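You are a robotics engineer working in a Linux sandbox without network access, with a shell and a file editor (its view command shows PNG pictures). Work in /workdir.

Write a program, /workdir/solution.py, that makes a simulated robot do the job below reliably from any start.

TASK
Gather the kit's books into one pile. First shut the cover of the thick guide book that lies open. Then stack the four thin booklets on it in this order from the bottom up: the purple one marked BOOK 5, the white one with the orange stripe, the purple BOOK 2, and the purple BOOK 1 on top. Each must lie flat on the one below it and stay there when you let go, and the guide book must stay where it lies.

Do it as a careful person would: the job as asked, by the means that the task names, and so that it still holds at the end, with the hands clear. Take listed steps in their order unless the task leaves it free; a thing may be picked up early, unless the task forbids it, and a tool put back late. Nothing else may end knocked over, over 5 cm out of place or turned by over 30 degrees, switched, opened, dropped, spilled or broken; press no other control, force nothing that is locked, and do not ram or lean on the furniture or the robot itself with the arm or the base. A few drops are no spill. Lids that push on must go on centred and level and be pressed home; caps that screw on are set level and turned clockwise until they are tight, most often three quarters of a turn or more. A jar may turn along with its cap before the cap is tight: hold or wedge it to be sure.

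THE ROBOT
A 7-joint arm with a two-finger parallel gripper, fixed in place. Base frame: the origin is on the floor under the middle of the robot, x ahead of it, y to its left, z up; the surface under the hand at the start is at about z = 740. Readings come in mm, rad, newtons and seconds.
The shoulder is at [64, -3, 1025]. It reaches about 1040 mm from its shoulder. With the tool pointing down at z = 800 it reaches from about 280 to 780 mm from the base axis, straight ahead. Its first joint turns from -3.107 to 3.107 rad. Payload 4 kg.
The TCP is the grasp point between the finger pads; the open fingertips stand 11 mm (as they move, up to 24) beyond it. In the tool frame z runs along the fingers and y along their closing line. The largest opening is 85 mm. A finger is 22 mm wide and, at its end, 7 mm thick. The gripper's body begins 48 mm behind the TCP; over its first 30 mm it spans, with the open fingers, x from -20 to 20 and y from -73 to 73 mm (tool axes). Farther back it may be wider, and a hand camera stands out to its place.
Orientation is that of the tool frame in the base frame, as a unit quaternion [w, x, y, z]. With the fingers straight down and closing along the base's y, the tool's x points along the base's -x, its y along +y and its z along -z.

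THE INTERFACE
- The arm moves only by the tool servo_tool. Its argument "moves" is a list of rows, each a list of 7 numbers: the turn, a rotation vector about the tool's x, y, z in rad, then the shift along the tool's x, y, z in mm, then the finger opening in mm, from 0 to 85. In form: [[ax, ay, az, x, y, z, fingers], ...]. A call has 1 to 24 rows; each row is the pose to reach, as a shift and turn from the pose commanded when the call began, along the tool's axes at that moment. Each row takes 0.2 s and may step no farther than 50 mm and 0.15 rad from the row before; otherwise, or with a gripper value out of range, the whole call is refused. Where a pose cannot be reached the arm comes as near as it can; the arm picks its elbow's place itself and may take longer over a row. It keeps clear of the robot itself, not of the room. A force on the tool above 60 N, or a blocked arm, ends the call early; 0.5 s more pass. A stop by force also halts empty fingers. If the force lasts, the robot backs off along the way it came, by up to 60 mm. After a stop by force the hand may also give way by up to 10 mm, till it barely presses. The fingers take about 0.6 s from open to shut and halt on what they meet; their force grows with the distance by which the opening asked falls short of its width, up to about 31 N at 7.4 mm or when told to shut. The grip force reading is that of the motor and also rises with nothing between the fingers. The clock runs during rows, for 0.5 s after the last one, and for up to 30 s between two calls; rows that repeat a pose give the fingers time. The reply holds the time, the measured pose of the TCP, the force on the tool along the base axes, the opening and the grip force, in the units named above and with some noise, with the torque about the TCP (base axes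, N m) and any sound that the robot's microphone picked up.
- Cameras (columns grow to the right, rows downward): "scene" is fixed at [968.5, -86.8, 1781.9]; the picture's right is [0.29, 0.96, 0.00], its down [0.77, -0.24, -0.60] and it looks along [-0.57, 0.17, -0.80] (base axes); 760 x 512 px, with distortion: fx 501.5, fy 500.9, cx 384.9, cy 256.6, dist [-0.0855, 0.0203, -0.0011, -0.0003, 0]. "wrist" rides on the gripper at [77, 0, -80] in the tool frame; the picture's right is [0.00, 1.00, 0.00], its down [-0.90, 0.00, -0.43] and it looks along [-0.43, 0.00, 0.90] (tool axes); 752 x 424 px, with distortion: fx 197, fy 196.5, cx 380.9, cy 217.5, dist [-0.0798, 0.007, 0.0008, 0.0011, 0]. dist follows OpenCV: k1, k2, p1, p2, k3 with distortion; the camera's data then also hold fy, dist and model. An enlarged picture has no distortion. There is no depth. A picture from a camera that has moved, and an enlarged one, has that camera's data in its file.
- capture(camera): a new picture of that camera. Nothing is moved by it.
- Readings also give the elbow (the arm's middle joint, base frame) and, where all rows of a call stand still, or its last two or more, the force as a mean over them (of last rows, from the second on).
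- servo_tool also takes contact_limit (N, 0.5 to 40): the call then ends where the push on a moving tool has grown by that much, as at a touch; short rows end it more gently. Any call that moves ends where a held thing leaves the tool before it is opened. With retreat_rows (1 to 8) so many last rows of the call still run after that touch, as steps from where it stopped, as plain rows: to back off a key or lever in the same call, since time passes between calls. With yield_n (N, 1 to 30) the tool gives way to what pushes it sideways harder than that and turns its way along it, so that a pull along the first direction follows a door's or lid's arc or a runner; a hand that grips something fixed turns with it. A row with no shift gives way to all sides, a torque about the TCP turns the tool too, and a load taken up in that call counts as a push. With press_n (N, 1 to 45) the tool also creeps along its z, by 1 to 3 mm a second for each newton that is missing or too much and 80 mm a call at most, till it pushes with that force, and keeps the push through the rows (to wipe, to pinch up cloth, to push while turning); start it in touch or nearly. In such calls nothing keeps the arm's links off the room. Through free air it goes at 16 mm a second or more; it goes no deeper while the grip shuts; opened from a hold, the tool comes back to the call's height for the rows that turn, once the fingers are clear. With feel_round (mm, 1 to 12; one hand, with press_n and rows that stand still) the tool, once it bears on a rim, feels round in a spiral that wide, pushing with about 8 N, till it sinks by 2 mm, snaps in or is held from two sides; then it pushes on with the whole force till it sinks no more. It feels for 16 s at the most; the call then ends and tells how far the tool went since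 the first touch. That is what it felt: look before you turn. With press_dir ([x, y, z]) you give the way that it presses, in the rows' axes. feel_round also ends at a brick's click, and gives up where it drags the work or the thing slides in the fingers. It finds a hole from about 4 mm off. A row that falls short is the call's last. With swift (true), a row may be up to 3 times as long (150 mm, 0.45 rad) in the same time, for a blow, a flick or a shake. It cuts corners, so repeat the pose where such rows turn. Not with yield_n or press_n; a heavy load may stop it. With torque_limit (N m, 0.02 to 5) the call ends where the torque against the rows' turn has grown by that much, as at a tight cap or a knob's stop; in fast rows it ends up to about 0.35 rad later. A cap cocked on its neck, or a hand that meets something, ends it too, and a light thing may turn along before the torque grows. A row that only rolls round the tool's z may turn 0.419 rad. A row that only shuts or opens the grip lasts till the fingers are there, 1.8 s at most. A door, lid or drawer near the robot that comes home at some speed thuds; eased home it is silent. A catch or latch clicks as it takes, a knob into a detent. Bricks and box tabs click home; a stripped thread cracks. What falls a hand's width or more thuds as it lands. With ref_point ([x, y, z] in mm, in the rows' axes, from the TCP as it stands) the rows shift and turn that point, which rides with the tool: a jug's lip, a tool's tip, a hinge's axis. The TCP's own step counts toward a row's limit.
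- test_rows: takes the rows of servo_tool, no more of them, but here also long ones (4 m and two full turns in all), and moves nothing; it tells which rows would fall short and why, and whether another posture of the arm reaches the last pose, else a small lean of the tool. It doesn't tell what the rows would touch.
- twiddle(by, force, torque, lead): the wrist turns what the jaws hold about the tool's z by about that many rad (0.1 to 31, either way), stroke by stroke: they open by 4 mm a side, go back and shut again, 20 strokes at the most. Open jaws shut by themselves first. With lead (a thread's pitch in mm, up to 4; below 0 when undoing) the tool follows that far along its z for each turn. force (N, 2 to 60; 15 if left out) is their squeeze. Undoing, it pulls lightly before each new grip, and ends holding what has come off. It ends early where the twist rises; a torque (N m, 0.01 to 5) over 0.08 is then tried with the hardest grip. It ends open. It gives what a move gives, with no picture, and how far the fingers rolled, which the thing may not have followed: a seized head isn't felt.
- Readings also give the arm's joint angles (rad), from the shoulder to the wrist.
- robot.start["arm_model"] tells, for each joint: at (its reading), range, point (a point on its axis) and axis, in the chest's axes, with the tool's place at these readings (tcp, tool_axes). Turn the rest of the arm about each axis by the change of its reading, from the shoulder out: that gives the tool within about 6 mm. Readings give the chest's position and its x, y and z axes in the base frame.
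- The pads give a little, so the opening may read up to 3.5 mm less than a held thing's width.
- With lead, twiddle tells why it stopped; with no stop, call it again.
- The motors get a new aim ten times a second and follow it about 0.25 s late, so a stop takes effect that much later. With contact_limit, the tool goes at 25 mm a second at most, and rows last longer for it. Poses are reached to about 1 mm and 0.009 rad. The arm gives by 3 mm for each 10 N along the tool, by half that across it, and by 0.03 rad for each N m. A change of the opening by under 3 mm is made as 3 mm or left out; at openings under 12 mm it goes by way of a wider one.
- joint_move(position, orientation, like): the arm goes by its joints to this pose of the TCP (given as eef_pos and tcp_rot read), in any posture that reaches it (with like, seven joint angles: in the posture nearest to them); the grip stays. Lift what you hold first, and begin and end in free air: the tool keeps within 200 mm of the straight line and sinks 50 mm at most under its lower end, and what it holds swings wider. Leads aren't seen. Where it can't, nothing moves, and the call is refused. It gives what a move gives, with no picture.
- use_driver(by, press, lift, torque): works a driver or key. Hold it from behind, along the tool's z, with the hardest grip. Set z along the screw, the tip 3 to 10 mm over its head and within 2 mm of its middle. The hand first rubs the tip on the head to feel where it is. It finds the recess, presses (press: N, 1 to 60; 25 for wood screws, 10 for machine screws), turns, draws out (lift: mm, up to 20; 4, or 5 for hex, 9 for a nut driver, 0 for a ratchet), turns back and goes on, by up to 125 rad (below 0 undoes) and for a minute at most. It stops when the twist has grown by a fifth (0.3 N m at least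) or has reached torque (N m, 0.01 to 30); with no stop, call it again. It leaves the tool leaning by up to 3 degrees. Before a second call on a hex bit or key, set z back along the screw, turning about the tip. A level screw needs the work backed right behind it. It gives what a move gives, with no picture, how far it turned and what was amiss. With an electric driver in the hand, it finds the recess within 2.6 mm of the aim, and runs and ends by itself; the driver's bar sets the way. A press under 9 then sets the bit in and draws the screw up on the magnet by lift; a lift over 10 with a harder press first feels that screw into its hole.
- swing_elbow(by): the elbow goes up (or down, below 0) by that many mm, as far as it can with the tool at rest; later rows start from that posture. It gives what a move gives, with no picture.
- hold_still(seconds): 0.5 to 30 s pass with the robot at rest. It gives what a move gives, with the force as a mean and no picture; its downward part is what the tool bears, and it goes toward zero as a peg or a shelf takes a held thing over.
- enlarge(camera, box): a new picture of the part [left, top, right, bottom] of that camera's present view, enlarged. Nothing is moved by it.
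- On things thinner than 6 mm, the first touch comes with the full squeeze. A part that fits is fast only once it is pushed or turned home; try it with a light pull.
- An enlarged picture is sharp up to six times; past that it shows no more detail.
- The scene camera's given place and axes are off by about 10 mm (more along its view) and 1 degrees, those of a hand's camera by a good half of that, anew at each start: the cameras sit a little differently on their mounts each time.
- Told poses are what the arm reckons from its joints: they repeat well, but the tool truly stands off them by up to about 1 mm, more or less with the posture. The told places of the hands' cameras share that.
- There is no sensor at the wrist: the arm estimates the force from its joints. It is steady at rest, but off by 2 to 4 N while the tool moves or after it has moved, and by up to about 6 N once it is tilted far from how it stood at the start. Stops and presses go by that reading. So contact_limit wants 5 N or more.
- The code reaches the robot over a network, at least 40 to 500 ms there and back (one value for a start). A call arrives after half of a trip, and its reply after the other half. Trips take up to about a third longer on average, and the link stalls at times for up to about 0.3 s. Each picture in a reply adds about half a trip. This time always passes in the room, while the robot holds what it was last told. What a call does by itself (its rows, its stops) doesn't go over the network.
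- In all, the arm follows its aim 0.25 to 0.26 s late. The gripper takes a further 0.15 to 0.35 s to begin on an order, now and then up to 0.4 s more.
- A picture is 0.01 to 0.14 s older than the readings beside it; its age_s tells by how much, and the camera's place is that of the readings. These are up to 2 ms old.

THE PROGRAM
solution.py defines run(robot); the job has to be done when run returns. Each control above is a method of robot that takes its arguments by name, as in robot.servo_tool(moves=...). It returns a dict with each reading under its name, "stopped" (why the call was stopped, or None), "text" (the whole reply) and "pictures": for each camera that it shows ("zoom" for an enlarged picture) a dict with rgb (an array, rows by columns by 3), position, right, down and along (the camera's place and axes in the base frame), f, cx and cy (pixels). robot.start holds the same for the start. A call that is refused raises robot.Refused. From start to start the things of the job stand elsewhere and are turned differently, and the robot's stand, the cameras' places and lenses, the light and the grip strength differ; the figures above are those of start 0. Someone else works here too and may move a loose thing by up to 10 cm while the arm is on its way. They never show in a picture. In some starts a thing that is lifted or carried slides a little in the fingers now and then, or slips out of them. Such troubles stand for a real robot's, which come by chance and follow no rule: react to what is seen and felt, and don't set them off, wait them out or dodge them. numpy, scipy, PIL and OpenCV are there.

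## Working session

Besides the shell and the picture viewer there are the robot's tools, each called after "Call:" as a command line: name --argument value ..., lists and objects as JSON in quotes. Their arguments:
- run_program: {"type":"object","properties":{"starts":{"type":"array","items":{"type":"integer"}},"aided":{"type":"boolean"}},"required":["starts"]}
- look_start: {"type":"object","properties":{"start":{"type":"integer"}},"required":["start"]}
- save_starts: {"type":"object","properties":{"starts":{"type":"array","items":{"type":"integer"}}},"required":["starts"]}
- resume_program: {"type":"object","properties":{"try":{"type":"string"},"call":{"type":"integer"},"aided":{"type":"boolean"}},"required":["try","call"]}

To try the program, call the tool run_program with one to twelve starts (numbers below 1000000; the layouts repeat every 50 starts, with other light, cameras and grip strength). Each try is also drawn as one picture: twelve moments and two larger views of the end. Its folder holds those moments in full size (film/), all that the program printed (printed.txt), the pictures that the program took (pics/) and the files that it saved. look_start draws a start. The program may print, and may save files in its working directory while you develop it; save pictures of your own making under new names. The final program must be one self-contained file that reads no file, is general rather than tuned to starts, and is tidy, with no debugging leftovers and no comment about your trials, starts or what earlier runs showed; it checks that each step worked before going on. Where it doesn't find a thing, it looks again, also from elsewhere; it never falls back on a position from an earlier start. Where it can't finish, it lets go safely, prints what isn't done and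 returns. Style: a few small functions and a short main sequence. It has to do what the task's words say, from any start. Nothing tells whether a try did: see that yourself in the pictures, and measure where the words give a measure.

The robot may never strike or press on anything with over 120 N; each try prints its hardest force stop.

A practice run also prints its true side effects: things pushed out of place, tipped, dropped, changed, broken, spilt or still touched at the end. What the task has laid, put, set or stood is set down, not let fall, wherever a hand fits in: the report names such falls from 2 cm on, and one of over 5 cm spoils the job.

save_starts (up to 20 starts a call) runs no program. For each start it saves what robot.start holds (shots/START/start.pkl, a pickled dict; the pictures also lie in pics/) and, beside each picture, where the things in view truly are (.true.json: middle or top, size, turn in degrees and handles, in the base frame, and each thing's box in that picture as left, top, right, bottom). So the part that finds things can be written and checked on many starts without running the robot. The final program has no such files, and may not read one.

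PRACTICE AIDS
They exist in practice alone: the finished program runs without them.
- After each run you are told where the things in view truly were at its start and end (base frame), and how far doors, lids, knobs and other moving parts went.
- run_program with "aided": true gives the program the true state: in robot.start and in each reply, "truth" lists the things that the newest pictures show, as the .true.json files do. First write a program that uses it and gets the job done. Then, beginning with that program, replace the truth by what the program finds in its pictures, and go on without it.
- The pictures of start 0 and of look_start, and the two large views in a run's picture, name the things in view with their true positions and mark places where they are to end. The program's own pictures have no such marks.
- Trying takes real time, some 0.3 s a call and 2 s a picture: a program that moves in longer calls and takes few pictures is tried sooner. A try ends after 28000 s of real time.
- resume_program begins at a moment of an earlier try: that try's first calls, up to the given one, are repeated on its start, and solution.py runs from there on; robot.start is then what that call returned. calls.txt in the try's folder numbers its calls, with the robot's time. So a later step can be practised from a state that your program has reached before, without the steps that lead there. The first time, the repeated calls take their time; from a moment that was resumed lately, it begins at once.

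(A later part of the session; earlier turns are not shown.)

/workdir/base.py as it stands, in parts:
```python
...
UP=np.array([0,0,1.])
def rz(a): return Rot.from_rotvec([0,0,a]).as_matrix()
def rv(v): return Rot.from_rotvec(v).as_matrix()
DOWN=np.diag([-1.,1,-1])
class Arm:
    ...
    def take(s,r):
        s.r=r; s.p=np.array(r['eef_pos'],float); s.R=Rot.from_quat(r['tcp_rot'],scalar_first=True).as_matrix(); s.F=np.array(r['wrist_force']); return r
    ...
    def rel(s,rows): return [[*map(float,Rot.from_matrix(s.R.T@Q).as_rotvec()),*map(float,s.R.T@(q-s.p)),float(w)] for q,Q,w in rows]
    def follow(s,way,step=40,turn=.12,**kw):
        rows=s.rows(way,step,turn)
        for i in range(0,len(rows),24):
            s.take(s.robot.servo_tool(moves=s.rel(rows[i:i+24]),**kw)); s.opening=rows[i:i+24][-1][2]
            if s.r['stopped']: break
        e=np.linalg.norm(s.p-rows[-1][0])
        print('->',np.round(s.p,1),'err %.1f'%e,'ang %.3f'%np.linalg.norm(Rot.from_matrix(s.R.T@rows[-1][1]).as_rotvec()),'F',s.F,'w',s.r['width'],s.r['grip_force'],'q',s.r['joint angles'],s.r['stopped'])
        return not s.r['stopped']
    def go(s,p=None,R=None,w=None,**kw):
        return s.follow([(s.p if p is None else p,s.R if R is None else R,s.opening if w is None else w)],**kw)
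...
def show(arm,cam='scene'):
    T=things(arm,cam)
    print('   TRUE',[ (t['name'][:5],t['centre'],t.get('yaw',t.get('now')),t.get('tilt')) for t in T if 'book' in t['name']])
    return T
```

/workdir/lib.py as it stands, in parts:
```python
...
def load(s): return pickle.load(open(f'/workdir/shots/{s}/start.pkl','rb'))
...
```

View /workdir/runs/004_start3/film.png

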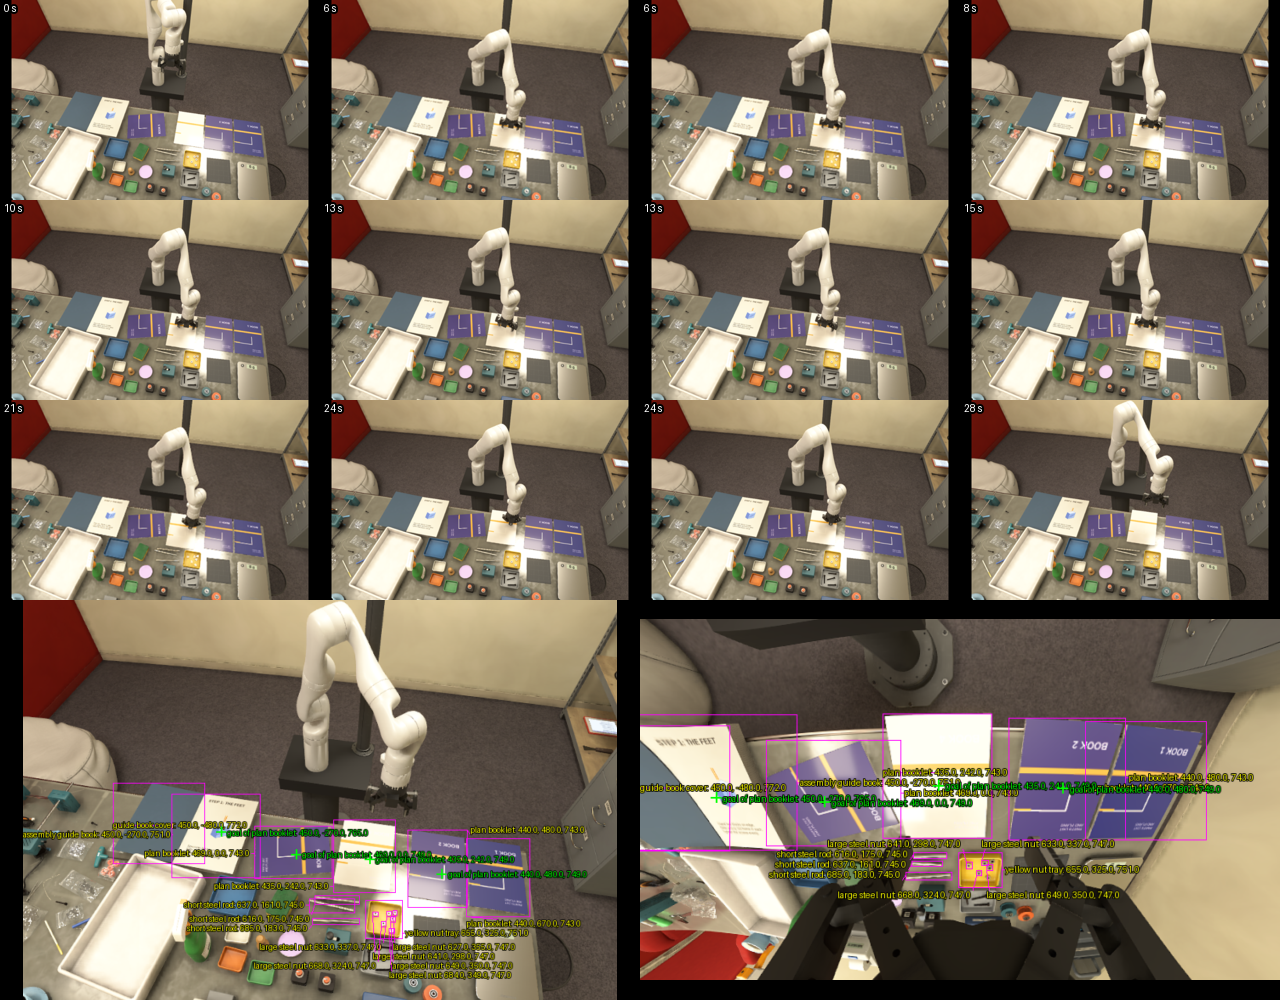

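```bash
cd /workdir; cat >> base.py <<'E'
def unit(v): v=np.asarray(v,float); return v/np.linalg.norm(v)
def frame(z,x):
    z=unit(z); x=unit(x-z*(z@x)); return np.column_stack([x,np.cross(z,x),z])
def hd(a): return np.array([np.cos(a),np.sin(a),0])
def jump(s,p,R):
    w=np.asarray(p)-310*R[:,2]
    like=[float(np.arctan2(w[1],w[0]-60)),.6,0,2.0,0,1.6,0]
    s.take(s.robot.joint_move(position=[float(x) for x in p],orientation=[float(x) for x in Rot.from_matrix(R).as_quat(scalar_first=True)],like=like))
    print('=>',np.round(s.p,1),'err %.1f'%np.linalg.norm(s.p-p),'t',s.r['time'],'F',s.F,'q',s.r['joint angles'],s.r['stopped'])
Arm.jump=jump
def close_cover(a,cov,skew=0,r=120,th=np.radians(20)):
    H=np.array(cov['pivot']); u=H-np.array(cov['centre']); u[2]=0; u=unit(u)
    ax=np.cross(UP,u)
    if ax@(np.array([60,0,0])-H)<0: ax=-ax
    z=rz(skew)@(-ax)*np.cos(th)-UP*np.sin(th)
    def pose(deg,w,off):
        b=np.radians(deg); d=u*np.cos(b)+UP*np.sin(b); m=-u*np.sin(b)+UP*np.cos(b)
        y=unit(m-z*(z@m)); x=np.cross(y,z)
        if x@d>0: x=-x
        C=H+ax*148.5+r*d
        return C+z*6+y*off,frame(z,x),w
    p,R,w=pose(175,85,-30)
    a.jump(p+ax*45+UP*120,R)
    a.go(p+ax*45,R,85); a.go(p,R,step=15)
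    show(a)
    way=[]
    for deg in range(170,5,-5):
        w=np.interp(deg,[20,60,120,160],[85,25,25,85]); off=np.sign(90-deg)*max(w/2-12.5,0)
        way.append(pose(deg,w,off))
    for i in range(0,len(way),9):
        a.follow(way[i:i+9]); show(a)
    p,R,w=pose(6,85,42.5)
    a.go(p,R,85,step=5); show(a); print(a.r['text'])
    a.go(p+ax*40,step=5); print(a.r['text']); show(a)
    a.go(a.p+UP*120)
E
cat > solution.py <<'E'
import sys; sys.path.insert(0,'/workdir')
from base import *
def run(robot):
    a=Arm(robot)
    T=robot.start['truth']
    cov=[t for t in T if t['name']=='guide book cover'][0]
    close_cover(a,cov,skew=0 if abs(cov['axis'][0])>.5 else -np.radians(25),r=120 if abs(cov['axis'][0])>.5 else 90)
    g=[t for t in T if t['name']=='assembly guide book'][0]['centre']
    R=rv([0,-.44,0])@np.diag([1.,-1,-1])
    a.jump([g[0]-100,g[1],980],R)
    robot.capture(camera='wrist')
E
```

```text
(no output)
```

Call:
run_program --starts '[15,0]' --aided true

```text
start 15: the program ran to its end; ended at 27 s after 19 calls; force stops 0; side effects: none; picture: runs/005_start15/film.png
truly, at the start (base frame, mm): guide book cover middle [450.0, -480.0, 772.0], turned to 175.0 degrees (shut 0.0, open 175.0); plan booklet middle [426.0, 8.0, 743.0], turned 90.0 degrees; assembly guide book middle [450.0, -270.0, 751.0], turned 90.0 degrees; plan booklet middle [440.0, 290.0, 743.0], turned -90.0 degrees; plan booklet middle [440.0, 480.0, 743.0], turned -90.0 degrees; plan booklet middle [440.0, 670.0, 743.0], turned -90.0 degrees
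truly, at the end (base frame, mm): guide book cover middle [451.0, -270.0, 763.0], turned to -0.0 degrees (shut 0.0, open 175.0); plan booklet middle [426.0, 8.0, 743.0], turned 90.0 degrees; assembly guide book middle [451.0, -270.0, 751.0], turned 90.0 degrees; plan booklet middle [440.0, 290.0, 743.0], turned -90.0 degrees; plan booklet middle [440.0, 480.0, 743.0], turned -90.0 degrees; plan booklet middle [440.0, 670.0, 743.0], turned -90.0 degrees; finished parts tray middle [670.0, -140.0, 754.0], turned -90.0 degrees
truly, parts that move: guide book cover turns from 0 (shut) to 175 (open) degrees: 175 at the start, -0 to 175 on the way, -0 at the end; inner tension screw turns from 0 (shut) to 1080 (open) degrees: 0 at the start, 0 to 0 on the way, 0 at the end
em', [451.0, -270.0, 751.0], 90.0, 0), ('plan ', [440.0, 290.0, 743.0], -90.0, 0), ('plan ', [440.0, 480.0, 743.0], -90.0, 0), ('plan ', [440.0, 670.0, 743.0], -90.0, 0)]
-> [ 317.1 -262.2  811.1] err 1.6 ang 0.002 F [1.  1.7 5.3] w 85.6 0.0 q [-1.545, 1.122, 0.195, 2.403, -1.583, 1.389, 1.782] None
   TRUE [('guide', [451.0, -271.0, 775.0], 6.6, None), ('plan ', [426.0, 8.0, 743.0], 90.0, 0), ('assem', [451.0, -270.0, 751.0], 90.0, 0), ('plan ', [440.0, 290.0, 743.0], -90.0, 0), ('plan ', [440.0, 480.0, 743.0], -90.0, 0), ('plan ', [440.0, 670.0, 743.0], -90.0, 0)]
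-> [ 321.2 -261.   812.7] err 0.9 ang 0.005 F [0.  0.5 4.1] w 85.9 0.3 q [-1.532, 1.117, 0.192, 2.41, -1.597, 1.389, 1.85] None
   TRUE [('guide', [451.0, -271.0, 776.0], 6.8, None), ('plan ', [426.0, 8.0, 743.0], 90.0, 0), ('assem', [451.0, -270.0, 751.0], 90.0, 0), ('plan ', [440.0, 290.0, 743.0], -90.0, 0), ('plan ', [440.0, 480.0, 743.0], -90.0, 0), ('plan ', [440.0, 670.0, 743.0], -90.0, 0)]
time: 19.0
eef_pos: [321.2, -261.0, 812.7]
tcp_rot: [0.428, -0.545, 0.612, -0.381]
wrist_force: [0.0, 0.5, 4.1]
wrist_torque: [-0.24, 0.44, 0.02]
width: 85.9
grip_force: 0.3
joint angles: [-1.532, 1.117, 0.192, 2.41, -1.597, 1.389, 1.85]
elbow: [68.9, -378.9, 1207.9]
joints allow a turn about the tool's z of: [4.887, -1.222]
chest position: [-0.1, 0.1, 1024.9]
chest axes: [[1.0, 0.0, 0.0001], [0.0, 1.0, 0.0], [-0.0001, 0.0, 1.0]]
-> [ 282.  -260.   812.4] err 1.0 ang 0.003 F [2.6 2.1 1.8] w 85.2 0.1 q [-1.628, 1.124, 0.258, 2.391, -1.459, 1.405, 1.854] None
time: 21.5
eef_pos: [282.0, -260.0, 812.4]
tcp_rot: [0.429, -0.544, 0.612, -0.382]
wrist_force: [2.6, 2.1, 1.8]
wrist_torque: [-0.05, 0.1, -0.07]
width: 85.2
grip_force: 0.1
joint angles: [-1.628, 1.124, 0.258, 2.391, -1.459, 1.405, 1.854]
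elbow: [32.9, -379.0, 1204.8]
joints allow a turn about the tool's z of: [4.887, -1.222]
chest position: [-0.0, 0.1, 1024.9]
chest axes: [[1.0, 0.0, 0.0], [0.0, 1.0, 0.0], [0.0, 0.0, 1.0]]
heard: thud
   TRUE [('guide', [451.0, -270.0, 763.0], -0.0, None), ('plan ', [426.0, 8.0, 743.0], 90.0, 0), ('assem', [451.0, -270.0, 751.0], 90.0, 0), ('plan ', [440.0, 290.0, 743.0], -90.0, 0), ('plan ', [440.0, 480.0, 743.0], -90.0, 0), ('plan ', [440.0, 670.0, 743.0], -90.0, 0)]
-> [ 282.6 -259.8  932.6] err 0.7 ang 0.003 F [3.3 1.2 2.2] w 85.2 0.0 q [-1.588, 0.695, 0.332, 2.459, -1.307, 1.429, 1.497] None
=> [ 350.2 -270.1  979.9] err 0.2 t 26.4 F [-0.2  0.5  2.7] q [-1.405, 0.161, -0.408, 2.039, -0.45, 0.768, 1.307] None

start 0: the program ran to its end; ended at 36 s after 19 calls; force stops 0; side effects: none; picture: runs/005_start0/film.png
truly, at the start (base frame, mm): guide book cover middle [147.0, -295.0, 772.0], turned to 175.0 degrees (shut 0.0, open 175.0); plan booklet middle [401.0, 72.0, 743.0], turned -81.0 degrees; assembly guide book middle [357.0, -292.0, 751.0], turned 1.0 degrees; plan booklet middle [390.0, 340.0, 743.0], turned -90.0 degrees; plan booklet middle [390.0, 530.0, 743.0], turned -90.0 degrees; plan booklet middle [390.0, 720.0, 743.0], turned -90.0 degrees
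truly, at the end (base frame, mm): guide book cover middle [356.0, -297.0, 763.0], turned to -0.0 degrees (shut 0.0, open 175.0); plan booklet middle [401.0, 72.0, 743.0], turned -81.0 degrees; assembly guide book middle [356.0, -297.0, 751.0], turned 3.0 degrees; plan booklet middle [390.0, 340.0, 743.0], turned -90.0 degrees; plan booklet middle [390.0, 530.0, 743.0], turned -90.0 degrees; plan booklet middle [390.0, 720.0, 743.0], turned -90.0 degrees; spare nut bag middle [521.0, -552.0, 749.0], turned -90.0 degrees
truly, parts that move: guide book cover turns from 0 (shut) to 175 (open) degrees: 175 at the start, -0 to 175 on the way, -0 at the end
m', [357.0, -295.0, 751.0], 2.0, 0), ('plan ', [390.0, 340.0, 743.0], -90.0, 0), ('plan ', [390.0, 530.0, 743.0], -90.0, 0), ('plan ', [390.0, 720.0, 743.0], -90.0, 0)]
-> [ 328.8 -156.3  805.4] err 1.3 ang 0.003 F [ 2.9 -3.3  4.9] w 85.2 0.1 q [0.297, 1.077, 0.04, 1.957, 0.827, 1.267, 1.517] None
   TRUE [('guide', [356.0, -295.0, 777.0], 7.6, None), ('plan ', [401.0, 72.0, 743.0], -81.0, 0), ('assem', [357.0, -295.0, 751.0], 2.0, 0), ('plan ', [390.0, 340.0, 743.0], -90.0, 0), ('plan ', [390.0, 530.0, 743.0], -90.0, 0), ('plan ', [390.0, 720.0, 743.0], -90.0, 0)]
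-> [ 327.1 -161.1  809.3] err 1.2 ang 0.005 F [ 3.2 -1.2  0.6] w 86.0 0.3 q [0.276, 1.065, 0.028, 1.969, 0.845, 1.271, 1.58] None
   TRUE [('guide', [355.0, -297.0, 777.0], 7.7, None), ('plan ', [401.0, 72.0, 743.0], -81.0, 0), ('assem', [356.0, -297.0, 751.0], 3.0, 0), ('plan ', [390.0, 340.0, 743.0], -90.0, 0), ('plan ', [390.0, 530.0, 743.0], -90.0, 0), ('plan ', [390.0, 720.0, 743.0], -90.0, 0)]
time: 24.0
eef_pos: [327.1, -161.1, 809.3]
tcp_rot: [-0.095, 0.213, 0.792, -0.564]
wrist_force: [3.2, -1.2, 0.6]
wrist_torque: [0.05, -0.12, -0.73]
width: 86.0
grip_force: 0.3
joint angles: [0.276, 1.065, 0.028, 1.969, 0.845, 1.271, 1.58]
elbow: [416.0, 95.1, 1229.0]
joints allow a turn about the tool's z of: [6.283, -1.92]
chest position: [-0.0, 0.0, 1024.9]
chest axes: [[1.0, 0.0, 0.0001], [0.0, 1.0, 0.0], [-0.0001, 0.0, 1.0]]
-> [ 327.5 -121.6  809.2] err 1.0 ang 0.009 F [ 1.8 -5.9 -3.6] w 85.2 0.0 q [0.34, 1.075, -0.016, 1.925, 0.77, 1.337, 1.569] None
time: 26.4
eef_pos: [327.5, -121.6, 809.2]
tcp_rot: [-0.095, 0.212, 0.79, -0.568]
wrist_force: [1.8, -5.9, -3.6]
wrist_torque: [0.03, -0.08, -0.66]
width: 85.2
grip_force: 0.0
joint angles: [0.34, 1.075, -0.016, 1.925, 0.77, 1.337, 1.569]
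elbow: [411.0, 118.1, 1225.0]
joints allow a turn about the tool's z of: [6.283, -1.92]
chest position: [0.1, 0.0, 1024.9]
chest axes: [[1.0, 0.0, 0.0], [0.0, 1.0, 0.0], [0.0, 0.0, 1.0]]
heard: thud
   TRUE [('guide', [356.0, -297.0, 763.0], -0.0, None), ('plan ', [401.0, 72.0, 743.0], -81.0, 0), ('assem', [356.0, -297.0, 751.0], 3.0, 0), ('plan ', [390.0, 340.0, 743.0], -90.0, 0), ('plan ', [390.0, 530.0, 743.0], -90.0, 0), ('plan ', [390.0, 720.0, 743.0], -90.0, 0)]
-> [ 326.7 -122.1  930. ] err 1.2 ang 0.005 F [ 1.1 -6.6 -2.2] w 85.2 0.1 q [0.335, 0.771, -0.019, 1.979, 0.74, 1.515, 1.742] None
=> [ 256.9 -291.9  979.9] err 0.2 t 35.5 F [ 0.9  1.2 -1.3] q [-2.363, 0.312, -1.236, 2.061, -0.15, 0.806, 1.264] None
```

```bash
cd /workdir; for d in runs/005_start15 runs/005_start0; do grep -E '^(->|=>|   TRUE)' $d/printed.txt | sed -E "s/\('plan [^)]*\),? ?//g" | cut -c1-200 | head -12; echo; done
```

```text
=> [ 272.  -491.8  919.1] err 0.5 t 4.7 F [2.8 2.1 2.6] q [-1.52, 0.909, 0.34, 1.688, -1.395, 1.58, -2.004] None
-> [ 272.2 -492.3  799.3] err 0.6 ang 0.002 F [4.  2.3 1.5] w 85.2 0.0 q [-1.546, 1.166, 0.295, 1.628, -1.459, 1.531, -1.815] None
-> [ 318.5 -491.6  800.2] err 1.4 ang 0.003 F [2.3 2.2 0.9] w 85.2 0.1 q [-1.473, 1.15, 0.26, 1.651, -1.522, 1.468, -1.831] None
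   TRUE [('guide', [450.0, -480.0, 772.0], 175.0, None), ('assem', [450.0, -270.0, 751.0], 90.0, 0), ]
-> [ 308.  -446.4  857. ] err 0.8 ang 0.007 F [3.5 1.8 0.6] w 39.7 0.1 q [-1.485, 0.988, 0.274, 1.855, -1.477, 1.475, -0.963] None
   TRUE [('guide', [451.0, -450.0, 837.0], 135.3, None), ('assem', [451.0, -270.0, 751.0], 90.0, 0), ]
-> [ 306.6 -364.3  880.8] err 0.7 ang 0.006 F [2.8 0.9 1.4] w 24.8 0.0 q [-1.508, 0.876, 0.257, 2.133, -1.447, 1.435, -0.045] None
   TRUE [('guide', [451.0, -371.0, 868.0], 88.1, None), ('assem', [451.0, -270.0, 751.0], 90.0, 0), ]
-> [ 311.9 -292.5  847.7] err 1.4 ang 0.005 F [3.7 1.6 1.4] w 55.5 0.1 q [-1.539, 0.976, 0.22, 2.351, -1.517, 1.389, 1.033] None
   TRUE [('guide', [451.0, -288.0, 822.0], 34.2, None), ('assem', [451.0, -270.0, 751.0], 90.0, 0), ]
-> [ 317.1 -262.2  811.1] err 1.6 ang 0.002 F [1.  1.7 5.3] w 85.6 0.0 q [-1.545, 1.122, 0.195, 2.403, -1.583, 1.389, 1.782] None
   TRUE [('guide', [451.0, -271.0, 775.0], 6.6, None), ('assem', [451.0, -270.0, 751.0], 90.0, 0), ]

=> [ 156.  -116.7  916.8] err 0.3 t 9.4 F [ 1.5 -4.8 -2.3] q [1.22, 0.929, 0.894, 2.494, 0.232, 0.899, -0.796] None
-> [ 156.4 -117.8  796.3] err 1.1 ang 0.004 F [ 2.7 -6.7 -0.8] w 85.2 0.0 q [1.084, 1.295, 0.614, 2.398, 0.003, 0.653, -0.857] None
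-> [ 156.3 -161.   797.5] err 1.1 ang 0.005 F [ 2.9 -5.  -2.9] w 85.2 0.1 q [0.984, 1.358, 0.674, 2.463, 0.059, 0.482, -0.819] None
   TRUE [('guide', [147.0, -295.0, 772.0], 175.0, None), ('assem', [357.0, -292.0, 751.0], 1.0, 0), ]
-> [ 195.8 -154.8  834.5] err 0.7 ang 0.006 F [ 0.9 -3.1 -2.4] w 40.0 0.5 q [0.838, 1.119, 0.565, 2.393, 0.457, 0.716, -0.276] None
   TRUE [('guide', [174.0, -300.0, 833.0], 138.5, None), ('assem', [357.0, -294.0, 751.0], 2.0, 0), ]
-> [ 255.9 -151.1  849.6] err 1.2 ang 0.006 F [ 1.1 -5.1 -0.6] w 25.2 0.1 q [0.579, 0.967, 0.326, 2.218, 0.658, 1.028, 0.459] None
   TRUE [('guide', [252.0, -299.0, 868.0], 90.3, None), ('assem', [357.0, -295.0, 751.0], 2.0, 0), ]
-> [ 308.1 -150.2  830.9] err 0.9 ang 0.005 F [ 0.6 -4.8 -1.3] w 55.2 0.0 q [0.398, 1.011, 0.134, 2.044, 0.763, 1.206, 1.105] None
   TRUE [('guide', [341.0, -296.0, 819.0], 32.1, None), ('assem', [357.0, -295.0, 751.0], 2.0, 0), ]
-> [ 328.8 -156.3  805.4] err 1.3 ang 0.003 F [ 2.9 -3.3  4.9] w 85.2 0.1 q [0.297, 1.077, 0.04, 1.957, 0.827, 1.267, 1.517] None
   TRUE [('guide', [356.0, -295.0, 777.0], 7.6, None), ('assem', [357.0, -295.0, 751.0], 2.0, 0), ]
```

View /workdir/runs/005_start0/film.png

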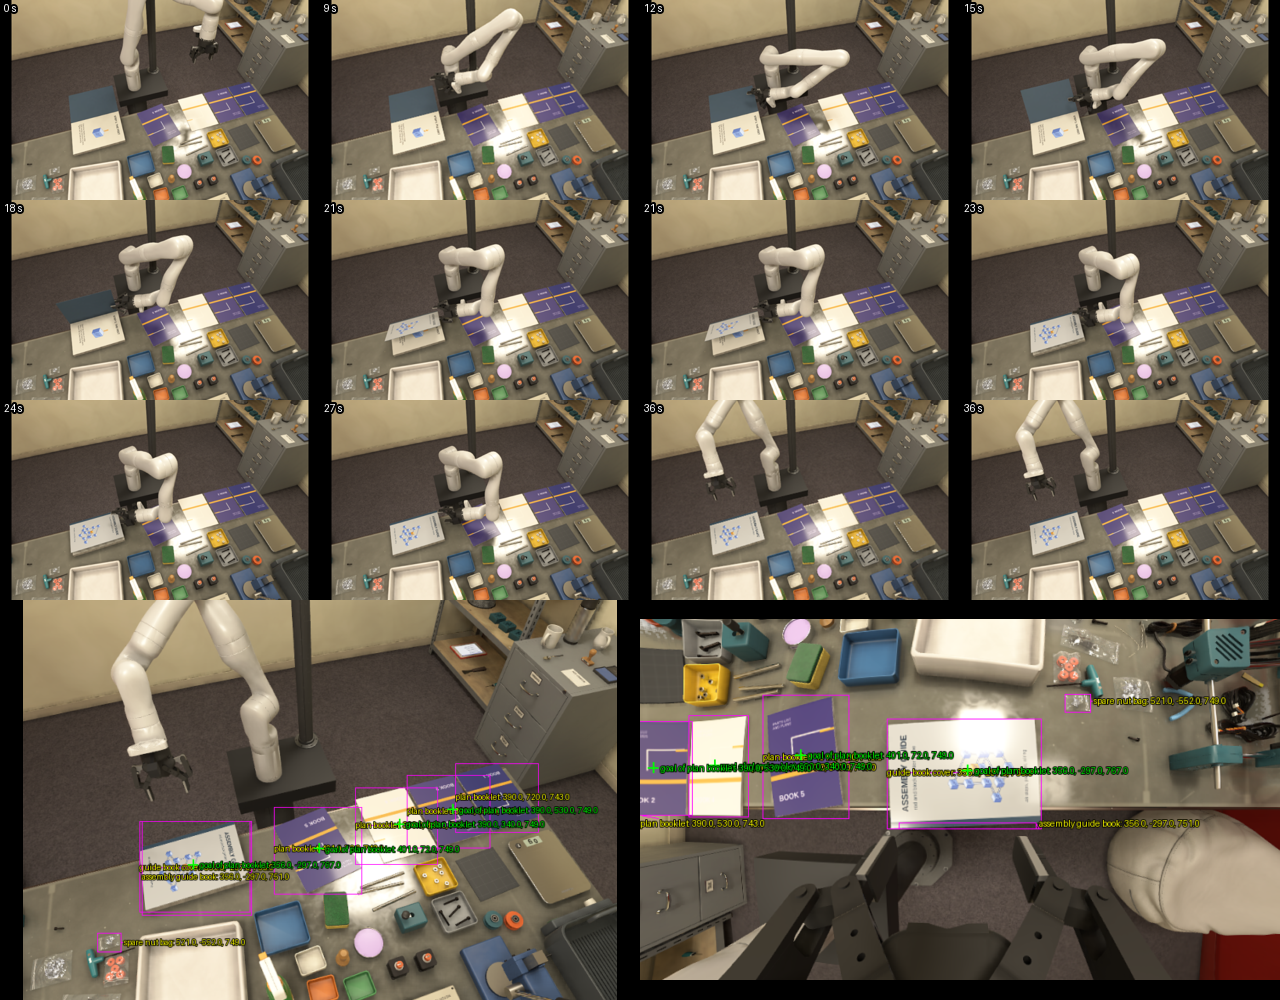

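```bash
cd /workdir; cat >> base.py <<'E'
def ext(w): return 24-57*(1-np.sqrt(1-((w/2-5)/57)**2))
def down(az): return frame(-UP,hd(az))
def bk(a,near,cam='scene'):
    T=a.robot.capture(camera=cam)['truth']
    L=[t for t in T if t['name']=='plan booklet']
    t=min(L,key=lambda t:np.linalg.norm(np.array(t['centre'])[:len(near)]-near))
    print('   BOOK',t['centre'],t['yaw'],t['tilt'],t['foot_top_z'])
    return np.array(t['centre']),np.radians(t['yaw'])
def facing(yaw):
    k=np.round(-yaw/(np.pi/2)); return yaw+k*np.pi/2,((90,125) if k%2==0 else (125,90))
def drag(a,c,to):
    a.jump([c[0],c[1],880],down(0)); a.go([c[0],c[1],780],w=0)
    c2,_=bk(a,c)
    a.go([c2[0],c2[1],780])
    a.go([c2[0],c2[1],760],contact_limit=6,step=5)
    a.go([to[0],to[1],a.p[2]],step=15,press_n=6)
    a.go(a.p+UP*8,step=4); a.go(a.p+UP*100,w=85)
def grip_pose(c,az,D,z0,s,gam,al,be,w,dt=30,back=0):
    n=hd(az); e=np.cross(UP,n); far=np.array([c[0],c[1],z0])+n*D
    T=rv(e*al); z=T@hd(az+gam); N=T@UP
    x=np.cross(N,z)*np.sign(gam)
    tip=far+rv(e*be)@(-2*D*n)+T@n*dt+e*s
    return tip-z*ext(w)+N*w/2-hd(az+gam)*back,frame(z,x),w
E
cat > solution.py <<'E'
import sys; sys.path.insert(0,'/workdir')
from base import *
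def run(robot):
    a=Arm(robot)
    edge=330
    for s,al in ((0,20),(-60,20)):
        c,yaw=bk(a,np.array([430,0]))
        az,(D,W)=facing(yaw)
        if abs(c[0]-(edge-45+D))>5:
            drag(a,c,[edge-45+D,c[1]])
            c,yaw=bk(a,c); az,(D,W)=facing(yaw)
        gam=np.radians(50); al=np.radians(al)
        G=lambda be,w,**k:grip_pose(c,az,D,740,s,gam,al,be,w,**k)
        p,R,w=G(-.04,85,back=55)
        a.jump(p+UP*100,R); a.go(p,R,85); a.follow([G(-.04,85)],step=15); bk(a,c)
        a.follow([G(al/2,85)],step=15); bk(a,c)
        a.follow([G(al,6)],step=10); bk(a,c)
        a.go(w=0); bk(a,c)
        p0=a.p.copy()
        a.go(a.p+UP*40,step=10); bk(a,c)
        robot.enlarge(camera='scene',box=[230,150,530,350]); robot.capture(camera='wrist')
        robot.hold_still(seconds=5); bk(a,c)
        a.go(p0,step=10); bk(a,c)
        a.follow([G(al*.9,30)],step=10); bk(a,c)
        a.follow([G(al/2,85),G(-.04,85)],step=15); bk(a,c)
        a.follow([G(-.04,85,back=55)],step=15)
        a.go(a.p+UP*100)
E
```

```text
(no output)
```

Call:
run_program --starts '[15]' --aided true

```text
start 15: the program crashed; ended at 15 s after 11 calls; force stops 0; side effects: none; picture: runs/006_start15/film.png
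truly, at the start (base frame, mm): guide book cover middle [450.0, -480.0, 772.0], turned to 175.0 degrees (shut 0.0, open 175.0); plan booklet middle [426.0, 8.0, 743.0], turned 90.0 degrees; assembly guide book middle [450.0, -270.0, 751.0], turned 90.0 degrees; plan booklet middle [440.0, 290.0, 743.0], turned -90.0 degrees; plan booklet middle [440.0, 480.0, 743.0], turned -90.0 degrees; plan booklet middle [440.0, 670.0, 743.0], turned -90.0 degrees
truly, at the end (base frame, mm): guide book cover middle [450.0, -480.0, 772.0], turned to 175.0 degrees (shut 0.0, open 175.0); plan booklet middle [411.0, 7.0, 743.0], turned 90.0 degrees; assembly guide book middle [450.0, -270.0, 751.0], turned 90.0 degrees; plan booklet middle [440.0, 290.0, 743.0], turned -90.0 degrees; plan booklet middle [440.0, 480.0, 743.0], turned -90.0 degrees; plan booklet middle [440.0, 670.0, 743.0], turned -90.0 degrees; sponge middle [665.0, 15.0, 756.0]; short steel rod middle [616.0, 175.0, 745.0], turned -55.0 degrees; short steel rod middle [637.0, 161.0, 745.0], turned 162.0 degrees; finished parts tray middle [670.0, -140.0, 754.0], turned -90.0 degrees; short steel rod middle [685.0, 184.0, 745.0], turned -5.0 degrees; clamp thumb screw middle [750.0, 178.0, 798.0], turned -90.0 degrees; bed glue tin middle [775.0, 70.0, 747.0], turned -90.0 degrees; large steel nut middle [641.0, 298.0, 747.0], turned -76.0 degrees; long screw tray middle [775.0, -90.0, 750.0], turned -86.0 degrees; felt glue dauber middle [795.0, -10.0, 774.0], turned -90.0 degrees
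truly, parts that move: guide book cover turns from 0 (shut) to 175 (open) degrees: 175 at the start, 175 to 175 on the way, 175 at the end
   BOOK [426.0, 8.0, 743.0] 90.0 0 [740.0, 746.0]
=> [425.6   7.7 880. ] err 0.5 t 7.1 F [-0.1 -0.3  1.2] q [-0.513, 0.469, -0.719, 2.004, 0.419, 0.819, -0.443] None
-> [426.1   8.2 780.6] err 0.6 ang 0.005 F [ 1.2  1.  -0.1] w 0.0 20.1 q [-0.353, 0.665, -0.524, 2.1, 0.644, 0.543, -0.648] None
   BOOK [426.0, 8.0, 743.0] 90.0 0 [740.0, 746.0]
-> [426.    8.3 779.5] err 0.6 ang 0.000 F [0.8 0.8 0. ] w 0.0 19.9 q [-0.351, 0.667, -0.52, 2.1, 0.648, 0.539, -0.649] None
-> [426.4   8.3 769.6] err 9.6 ang 0.000 F [1.3 0.7 1.2] w 0.0 19.8 q [-0.33, 0.686, -0.492, 2.105, 0.665, 0.51, -0.665] stopped in row 4: the force on the tool changed by as much as was asked; the commanded pose now lies on the row's line, as far along as the tool got
-> [411.    7.2 769.6] err 1.3 ang 0.004 F [ 2.7 -0.2  4.4] w 0.0 15.0 q [-0.323, 0.663, -0.473, 2.159, 0.679, 0.468, -0.684] None
-> [410.4   7.2 775.7] err 2.0 ang 0.002 F [0.3 1.  0.1] w 0.0 20.1 q [-0.337, 0.651, -0.492, 2.155, 0.661, 0.489, -0.668] None
-> [410.1   7.5 875.8] err 0.4 ang 0.005 F [0.1 0.6 0.1] w 85.2 0.0 q [-0.515, 0.443, -0.71, 2.056, 0.414, 0.782, -0.445] None
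   BOOK [411.0, 7.0, 743.0] 90.0 0 [740.0, 746.0]
Traceback (most recent call last):
  File "solution.py", line 15, in run
    a.jump(p+UP*100,R); a.go(p,R,85); a.follow([G(-.04,85)],step=15); bk(a,c)
    ~~~~~~^^^^^^^^^^^^
  File "/workdir/base.py", line 45, in jump
    s.take(s.robot.joint_move(position=[float(x) for x in p],orientation=[float(x) for x in Rot.from_matrix(R).as_quat(scalar_first=True)],like=like))
           ~~~~~~~~~~~~~~~~~~^^^^^^^^^^^^^^^^^^^^^^^^^^^^^^^^^^^^^^^^^^^^^^^^^^^^^^^^^^^^^^^^^^^^^^^^^^^^^^^^^^^^^^^^^^^^^^^^^^^^^^^^^^^^^^^^^^^^^^^^
Refused: it found no way there; nothing moved
```

```bash
cd /workdir; cat > solution.py <<'E'
import sys,time; sys.path.insert(0,'/workdir')
from base import *
def run(robot):
    a=Arm(robot)
    c=np.array([460,-150,743.])
    p,R,w=grip_pose(c,0,125,740,0,np.radians(50),np.radians(20),-.04,85,back=55)
    a.jump(p+UP*60,R)
    for gam in (35,50,65):
      for x in (360,410):
        for y in (-100,-50,0,50):
          out=[]
          for dz in (0,60,100):
            p,R,w=grip_pose(np.array([x,y,743.]),0,125,740,0,np.radians(gam),np.radians(20),-.04,85,back=55)
            p=p+UP*dz
            t=robot.test_rows(moves=a.rel([(p,R,85)]))['text']
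            W=p-310*R[:,2]; cam=p+R@[77,0,-80]
            print(gam,x,y,dz,'sh %.0f cam %.0f'%(np.linalg.norm(W-[60,0,1025]),np.linalg.norm(cam[:2]-[60,0])),t[:170].replace('would fall short: row 1 (row 1: ','').replace('(1 is at the shoulder)',''))
E
```

```text
(no output)
```

Call:
run_program --starts '[15]' --aided true

```text
start 15: the program ran to its end; ended at 15 s after 73 calls; force stops 0; side effects: none; picture: runs/007_start15/film.png
truly, at the start (base frame, mm): guide book cover middle [450.0, -480.0, 772.0], turned to 175.0 degrees (shut 0.0, open 175.0); plan booklet middle [426.0, 8.0, 743.0], turned 90.0 degrees; assembly guide book middle [450.0, -270.0, 751.0], turned 90.0 degrees; plan booklet middle [440.0, 290.0, 743.0], turned -90.0 degrees; plan booklet middle [440.0, 480.0, 743.0], turned -90.0 degrees; plan booklet middle [440.0, 670.0, 743.0], turned -90.0 degrees
truly, at the end (base frame, mm): guide book cover middle [450.0, -480.0, 772.0], turned to 175.0 degrees (shut 0.0, open 175.0); plan booklet middle [426.0, 8.0, 743.0], turned 90.0 degrees; assembly guide book middle [450.0, -270.0, 751.0], turned 90.0 degrees; plan booklet middle [440.0, 290.0, 743.0], turned -90.0 degrees; plan booklet middle [440.0, 480.0, 743.0], turned -90.0 degrees; plan booklet middle [440.0, 670.0, 743.0], turned -90.0 degrees; finished parts tray middle [670.0, -140.0, 754.0], turned -90.0 degrees; sponge middle [665.0, 15.0, 756.0]
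truly, parts that move: guide book cover turns from 0 (shut) to 175 (open) degrees: 175 at the start, 175 to 175 on the way, 175 at the end
m and 0.0 rad; no clear posture reaches the last pose from here; it does with the tool
50 360 0 60 sh 318 cam 95 every row is in reach
50 360 0 100 sh 303 cam 95 every row is in reach
50 360 50 0 sh 307 cam 74 the arm would meet the robot's body; short by 32.0 mm and 0.0 rad; no clear posture reaches the last pose from here; it does with the tool
50 360 50 60 sh 273 cam 74 the arm would meet the robot's body; short by 17.0 mm and 0.0 rad; no clear posture reaches the last pose from here; it does with the tool
50 360 50 100 sh 256 cam 74 the arm would meet the robot's body; short by 20.0 mm and 0.0 rad; no clear posture reaches the last pose from here; it does with the tool
50 410 -100 0 sh 435 cam 203 every row is in reach
50 410 -100 60 sh 412 cam 203 every row is in reach
50 410 -100 100 sh 401 cam 203 every row is in reach
50 410 -50 0 sh 392 cam 166 every row is in reach
50 410 -50 60 sh 365 cam 166 every row is in reach
50 410 -50 100 sh 353 cam 166 every row is in reach
50 410 0 0 sh 349 cam 137 every row is in reach
50 410 0 60 sh 320 cam 137 every row is in reach
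50 410 0 100 sh 305 cam 137 every row is in reach
50 410 50 0 sh 310 cam 123 every row is in reach
50 410 50 60 sh 276 cam 123 every row is in reach
50 410 50 100 sh 259 cam 123 every row is in reach
65 360 -100 0 sh 496 cam 220 every row is in reach
65 360 -100 60 sh 473 cam 220 every row is in reach
65 360 -100 100 sh 461 cam 220 every row is in reach
65 360 -50 0 sh 452 cam 176 every row is in reach
65 360 -50 60 sh 426 cam 176 every row is in reach
65 360 -50 100 sh 413 cam 176 every row is in reach
65 360 0 0 sh 410 cam 136 every row is in reach
65 360 0 60 sh 381 cam 136 every row is in reach
65 360 0 100 sh 366 cam 136 every row is in reach
65 360 50 0 sh 370 cam 105 every row is in reach
65 360 50 60 sh 337 cam 105 every row is in reach
65 360 50 100 sh 321 cam 105 every row is in reach
65 410 -100 0 sh 505 cam 245 every row is in reach
65 410 -100 60 sh 482 cam 245 every row is in reach
65 410 -100 100 sh 471 cam 245 every row is in reach
65 410 -50 0 sh 462 cam 207 every row is in reach
65 410 -50 60 sh 437 cam 207 every row is in reach
65 410 -50 100 sh 424 cam 207 every row is in reach
65 410 0 0 sh 421 cam 174 every row is in reach
65 410 0 60 sh 393 cam 174 every row is in reach
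65 410 0 100 sh 379 cam 174 every row is in reach
65 410 50 0 sh 382 cam 151 every row is in reach
65 410 50 60 sh 351 cam 151 every row is in reach
65 410 50 100 sh 335 cam 151 every row is in reach
```

```bash
cd /workdir; cat $(ls -d runs/*|tail -1)/printed.txt | sed 's/no clear posture reaches the last pose from here/NONE/' | cut -c1-150
```

```text
=> [ 336.3 -200.   822.2] err 0.5 t 4.9 F [1.5 1.2 1.8] q [-1.15, 1.168, 0.321, 1.803, -0.984, 1.696, -1.836] None
35 360 -100 0 sh 368 cam 135 every row is in reach
35 360 -100 60 sh 344 cam 135 every row is in reach
35 360 -100 100 sh 332 cam 135 every row is in reach
35 360 -50 0 sh 326 cam 94 the arm would meet the robot's body; short by 24.0 mm and 0.035 rad; NONE; it does with the to
35 360 -50 60 sh 298 cam 94 every row is in reach
35 360 -50 100 sh 285 cam 94 every row is in reach
35 360 0 0 sh 287 cam 65 the arm would meet the robot's body; short by 59.0 mm and 0.07 rad; NONE)
35 360 0 60 sh 255 cam 65 the arm would meet the robot's body; short by 23.0 mm and 0.035 rad; NONE; it does with the to
35 360 0 100 sh 240 cam 65 the arm would meet the robot's body; short by 25.0 mm and 0.035 rad; NONE; it does with the to
35 360 50 0 sh 252 cam 69 the arm would meet the robot's body; short by 74.0 mm and 0.087 rad; NONE)
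35 360 50 60 sh 215 cam 69 the arm would meet the robot's body; short by 53.0 mm and 0.052 rad; NONE)
35 360 50 100 sh 196 cam 69 joint 4 at its end ; short by 56.0 mm and 0.052 rad; NONE)
35 410 -100 0 sh 361 cam 164 every row is in reach
35 410 -100 60 sh 336 cam 164 every row is in reach
35 410 -100 100 sh 325 cam 164 every row is in reach
35 410 -50 0 sh 319 cam 132 every row is in reach
35 410 -50 60 sh 290 cam 132 every row is in reach
35 410 -50 100 sh 277 cam 132 every row is in reach
35 410 0 0 sh 279 cam 114 every row is in reach
35 410 0 60 sh 245 cam 114 every row is in reach
35 410 0 100 sh 229 cam 114 joint 4 at its end ; short by 10.0 mm and 0.017 rad; NONE; it does with 
35 410 50 0 sh 242 cam 116 the arm would meet the robot's body; short by 7.0 mm and 0.0 rad; NONE; it does with the tool 
35 410 50 60 sh 203 cam 116 joint 4 at its end ; short by 39.0 mm and 0.052 rad; NONE; it does with 
35 410 50 100 sh 183 cam 116 joint 4 at its end ; short by 51.0 mm and 0.052 rad; NONE; it does with 
50 360 -100 0 sh 434 cam 177 every row is in reach
50 360 -100 60 sh 410 cam 177 every row is in reach
50 360 -100 100 sh 399 cam 177 every row is in reach
50 360 -50 0 sh 390 cam 133 every row is in reach
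50 360 -50 60 sh 363 cam 133 every row is in reach
50 360 -50 100 sh 350 cam 133 every row is in reach
50 360 0 0 sh 347 cam 95 the arm would meet the robot's body; short by 24.0 mm and 0.0 rad; NONE; it does with the tool
50 360 0 60 sh 318 cam 95 every row is in reach
50 360 0 100 sh 303 cam 95 every row is in reach
50 360 50 0 sh 307 cam 74 the arm would meet the robot's body; short by 32.0 mm and 0.0 rad; NONE; it does with the tool
50 360 50 60 sh 273 cam 74 the arm would meet the robot's body; short by 17.0 mm and 0.0 rad; NONE; it does with the tool
50 360 50 100 sh 256 cam 74 the arm would meet the robot's body; short by 20.0 mm and 0.0 rad; NONE; it does with the tool
50 410 -100 0 sh 435 cam 203 every row is in reach
50 410 -100 60 sh 412 cam 203 every row is in reach
50 410 -100 100 sh 401 cam 203 every row is in reach
50 410 -50 0 sh 392 cam 166 every row is in reach
50 410 -50 60 sh 365 cam 166 every row is in reach
50 410 -50 100 sh 353 cam 166 every row is in reach
50 410 0 0 sh 349 cam 137 every row is in reach
50 410 0 60 sh 320 cam 137 every row is in reach
50 410 0 100 sh 305 cam 137 every row is in reach
50 410 50 0 sh 310 cam 123 every row is in reach
50 410 50 60 sh 276 cam 123 every row is in reach
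50 410 50 100 sh 259 cam 123 every row is in reach
65 360 -100 0 sh 496 cam 220 every row is in reach
65 360 -100 60 sh 473 cam 220 every row is in reach
65 360 -100 100 sh 461 cam 220 every row is in reach
65 360 -50 0 sh 452 cam 176 every row is in reach
65 360 -50 60 sh 426 cam 176 every row is in reach
65 360 -50 100 sh 413 cam 176 every row is in reach
65 360 0 0 sh 410 cam 136 every row is in reach
65 360 0 60 sh 381 cam 136 every row is in reach
65 360 0 100 sh 366 cam 136 every row is in reach
65 360 50 0 sh 370 cam 105 every row is in reach
65 360 50 60 sh 337 cam 105 every row is in reach
65 360 50 100 sh 321 cam 105 every row is in reach
65 410 -100 0 sh 505 cam 245 every row is in reach
65 410 -100 60 sh 482 cam 245 every row is in reach
65 410 -100 100 sh 471 cam 245 every row is in reach
65 410 -50 0 sh 462 cam 207 every row is in reach
65 410 -50 60 sh 437 cam 207 every row is in reach
65 410 -50 100 sh 424 cam 207 every row is in reach
65 410 0 0 sh 421 cam 174 every row is in reach
65 410 0 60 sh 393 cam 174 every row is in reach
65 410 0 100 sh 379 cam 174 every row is in reach
65 410 50 0 sh 382 cam 151 every row is in reach
65 410 50 60 sh 351 cam 151 every row is in reach
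65 410 50 100 sh 335 cam 151 every row is in reach
```

```bash
cd /workdir; cat >> base.py <<'E'
SH=np.array([60,0,1025.]); U,FO,HAND=421,314.5,309.5
def posture(p,R):
    w=p-HAND*R[:,2]-SH; d=np.linalg.norm(w)
    j1=np.arctan2(w[1],w[0]); j4=np.arccos(np.clip((d*d-U*U-FO*FO)/(2*U*FO),-1,1))
    j2=np.arccos(w[2]/d)-np.arctan2(FO*np.sin(j4),U+FO*np.cos(j4))
    fore=Rot.from_euler('ZY',[j1,j2+j4]).as_matrix()
    return np.array([j1,j2,j4,*Rot.from_matrix(fore.T@R@rz(np.pi)).as_euler('ZYZ')])
def tool_pose(q):
    up=Rot.from_euler('ZY',[q[0],q[1]]).as_matrix(); fore=Rot.from_euler('ZY',[q[0],q[1]+q[2]]).as_matrix()
    R=fore@Rot.from_euler('ZYZ',q[3:]).as_matrix()@rz(np.pi)
    return SH+U*up[:,2]+FO*fore[:,2]+HAND*R[:,2],R
def travel(s,p,R,w=None):
    p=np.asarray(p,float)
    q0,q1=posture(s.p,s.R),posture(p,R)
    j7=-s.r['joint angles'][6]
    q0[5]+=2*np.pi*np.round((j7-q0[5])/(2*np.pi))
    way=[]
    for t in np.linspace(0,1,max(2,int(np.abs(q1-q0).max()/.085)+2))[1:]:
        P,Q=tool_pose(q0+(q1-q0)*t); P[2]=max(P[2],min(p[2],s.p[2]))
        way.append((P,Q,s.opening if w is None else w))
    print('   nominal',np.round(q0,2),np.round(q1,2))
    return s.follow(way,step=48,turn=.14)
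Arm.jump=travel
E
cat > solution.py <<'E'
import sys; sys.path.insert(0,'/workdir')
from base import *
def run(robot):
    a=Arm(robot)
    edge=330
    for s,al in ((0,20),(-60,20)):
        c,yaw=bk(a,np.array([430,0]))
        az,(D,W)=facing(yaw)
        if abs(c[0]-(edge-45+D))>5:
            drag(a,c,[edge-45+D,c[1]])
            c,yaw=bk(a,c); az,(D,W)=facing(yaw)
        gam=np.radians(50); al=np.radians(al)
        G=lambda be,w,**k:grip_pose(c,az,D,740,s,gam,al,be,w,**k)
        p,R,w=G(-.04,85,back=55)
        a.jump(p+UP*100,R); a.go(p,R,85); a.follow([G(-.04,85)],step=15); bk(a,c)
        a.follow([G(al/2,85)],step=15); bk(a,c)
        a.follow([G(al,6)],step=10); bk(a,c)
        a.go(w=0); bk(a,c)
        p0=a.p.copy()
        a.go(a.p+UP*40,step=10); bk(a,c)
        robot.enlarge(camera='scene',box=[230,150,530,350]); robot.capture(camera='wrist')
        robot.hold_still(seconds=5); bk(a,c)
        a.go(p0,step=10); bk(a,c)
        a.follow([G(al*.9,30)],step=10); bk(a,c)
        a.follow([G(al/2,85),G(-.04,85)],step=15); bk(a,c)
        a.follow([G(-.04,85,back=55)],step=15)
        a.go(a.p+UP*100)
E
python3 -c "
from base import *
import lib
for s in (0,3,6,9,15,27,30):
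  d=lib.load(s); print(d['joint angles'],np.round(posture(np.array(d['eef_pos']),DOWN),2))
"
```

```text
[0.977, 0.262, 0.014, 1.363, -0.003, 1.515, 2.178] [ 0.97  0.26  1.36  0.    1.52 -2.17]
[0.353, 0.019, -0.101, 1.513, 0.003, 1.609, 2.684] [ 0.46  0.02  1.52  0.    1.61 -2.69]
[-0.213, 0.218, 0.36, 1.251, -0.077, 1.686, -2.585] [-0.48  0.22  1.24  0.    1.68  2.67]
[-0.339, 0.038, 0.459, 1.379, -0.016, 1.728, -2.347] [-0.77  0.05  1.37  0.    1.73  2.38]
[-0.257, 0.225, 0.353, 1.265, -0.077, 1.665, -2.548] [-0.51  0.22  1.26  0.    1.66  2.63]
[1.92, -0.513, 1.211, 1.587, 0.483, 1.733, 2.468] [ 0.04  0.    1.56  0.    1.57 -3.11]
[-0.042, 0.005, 0.164, 1.45, -0.002, 1.682, -2.936] [-0.2   0.01  1.44  0.    1.68  2.94]
```

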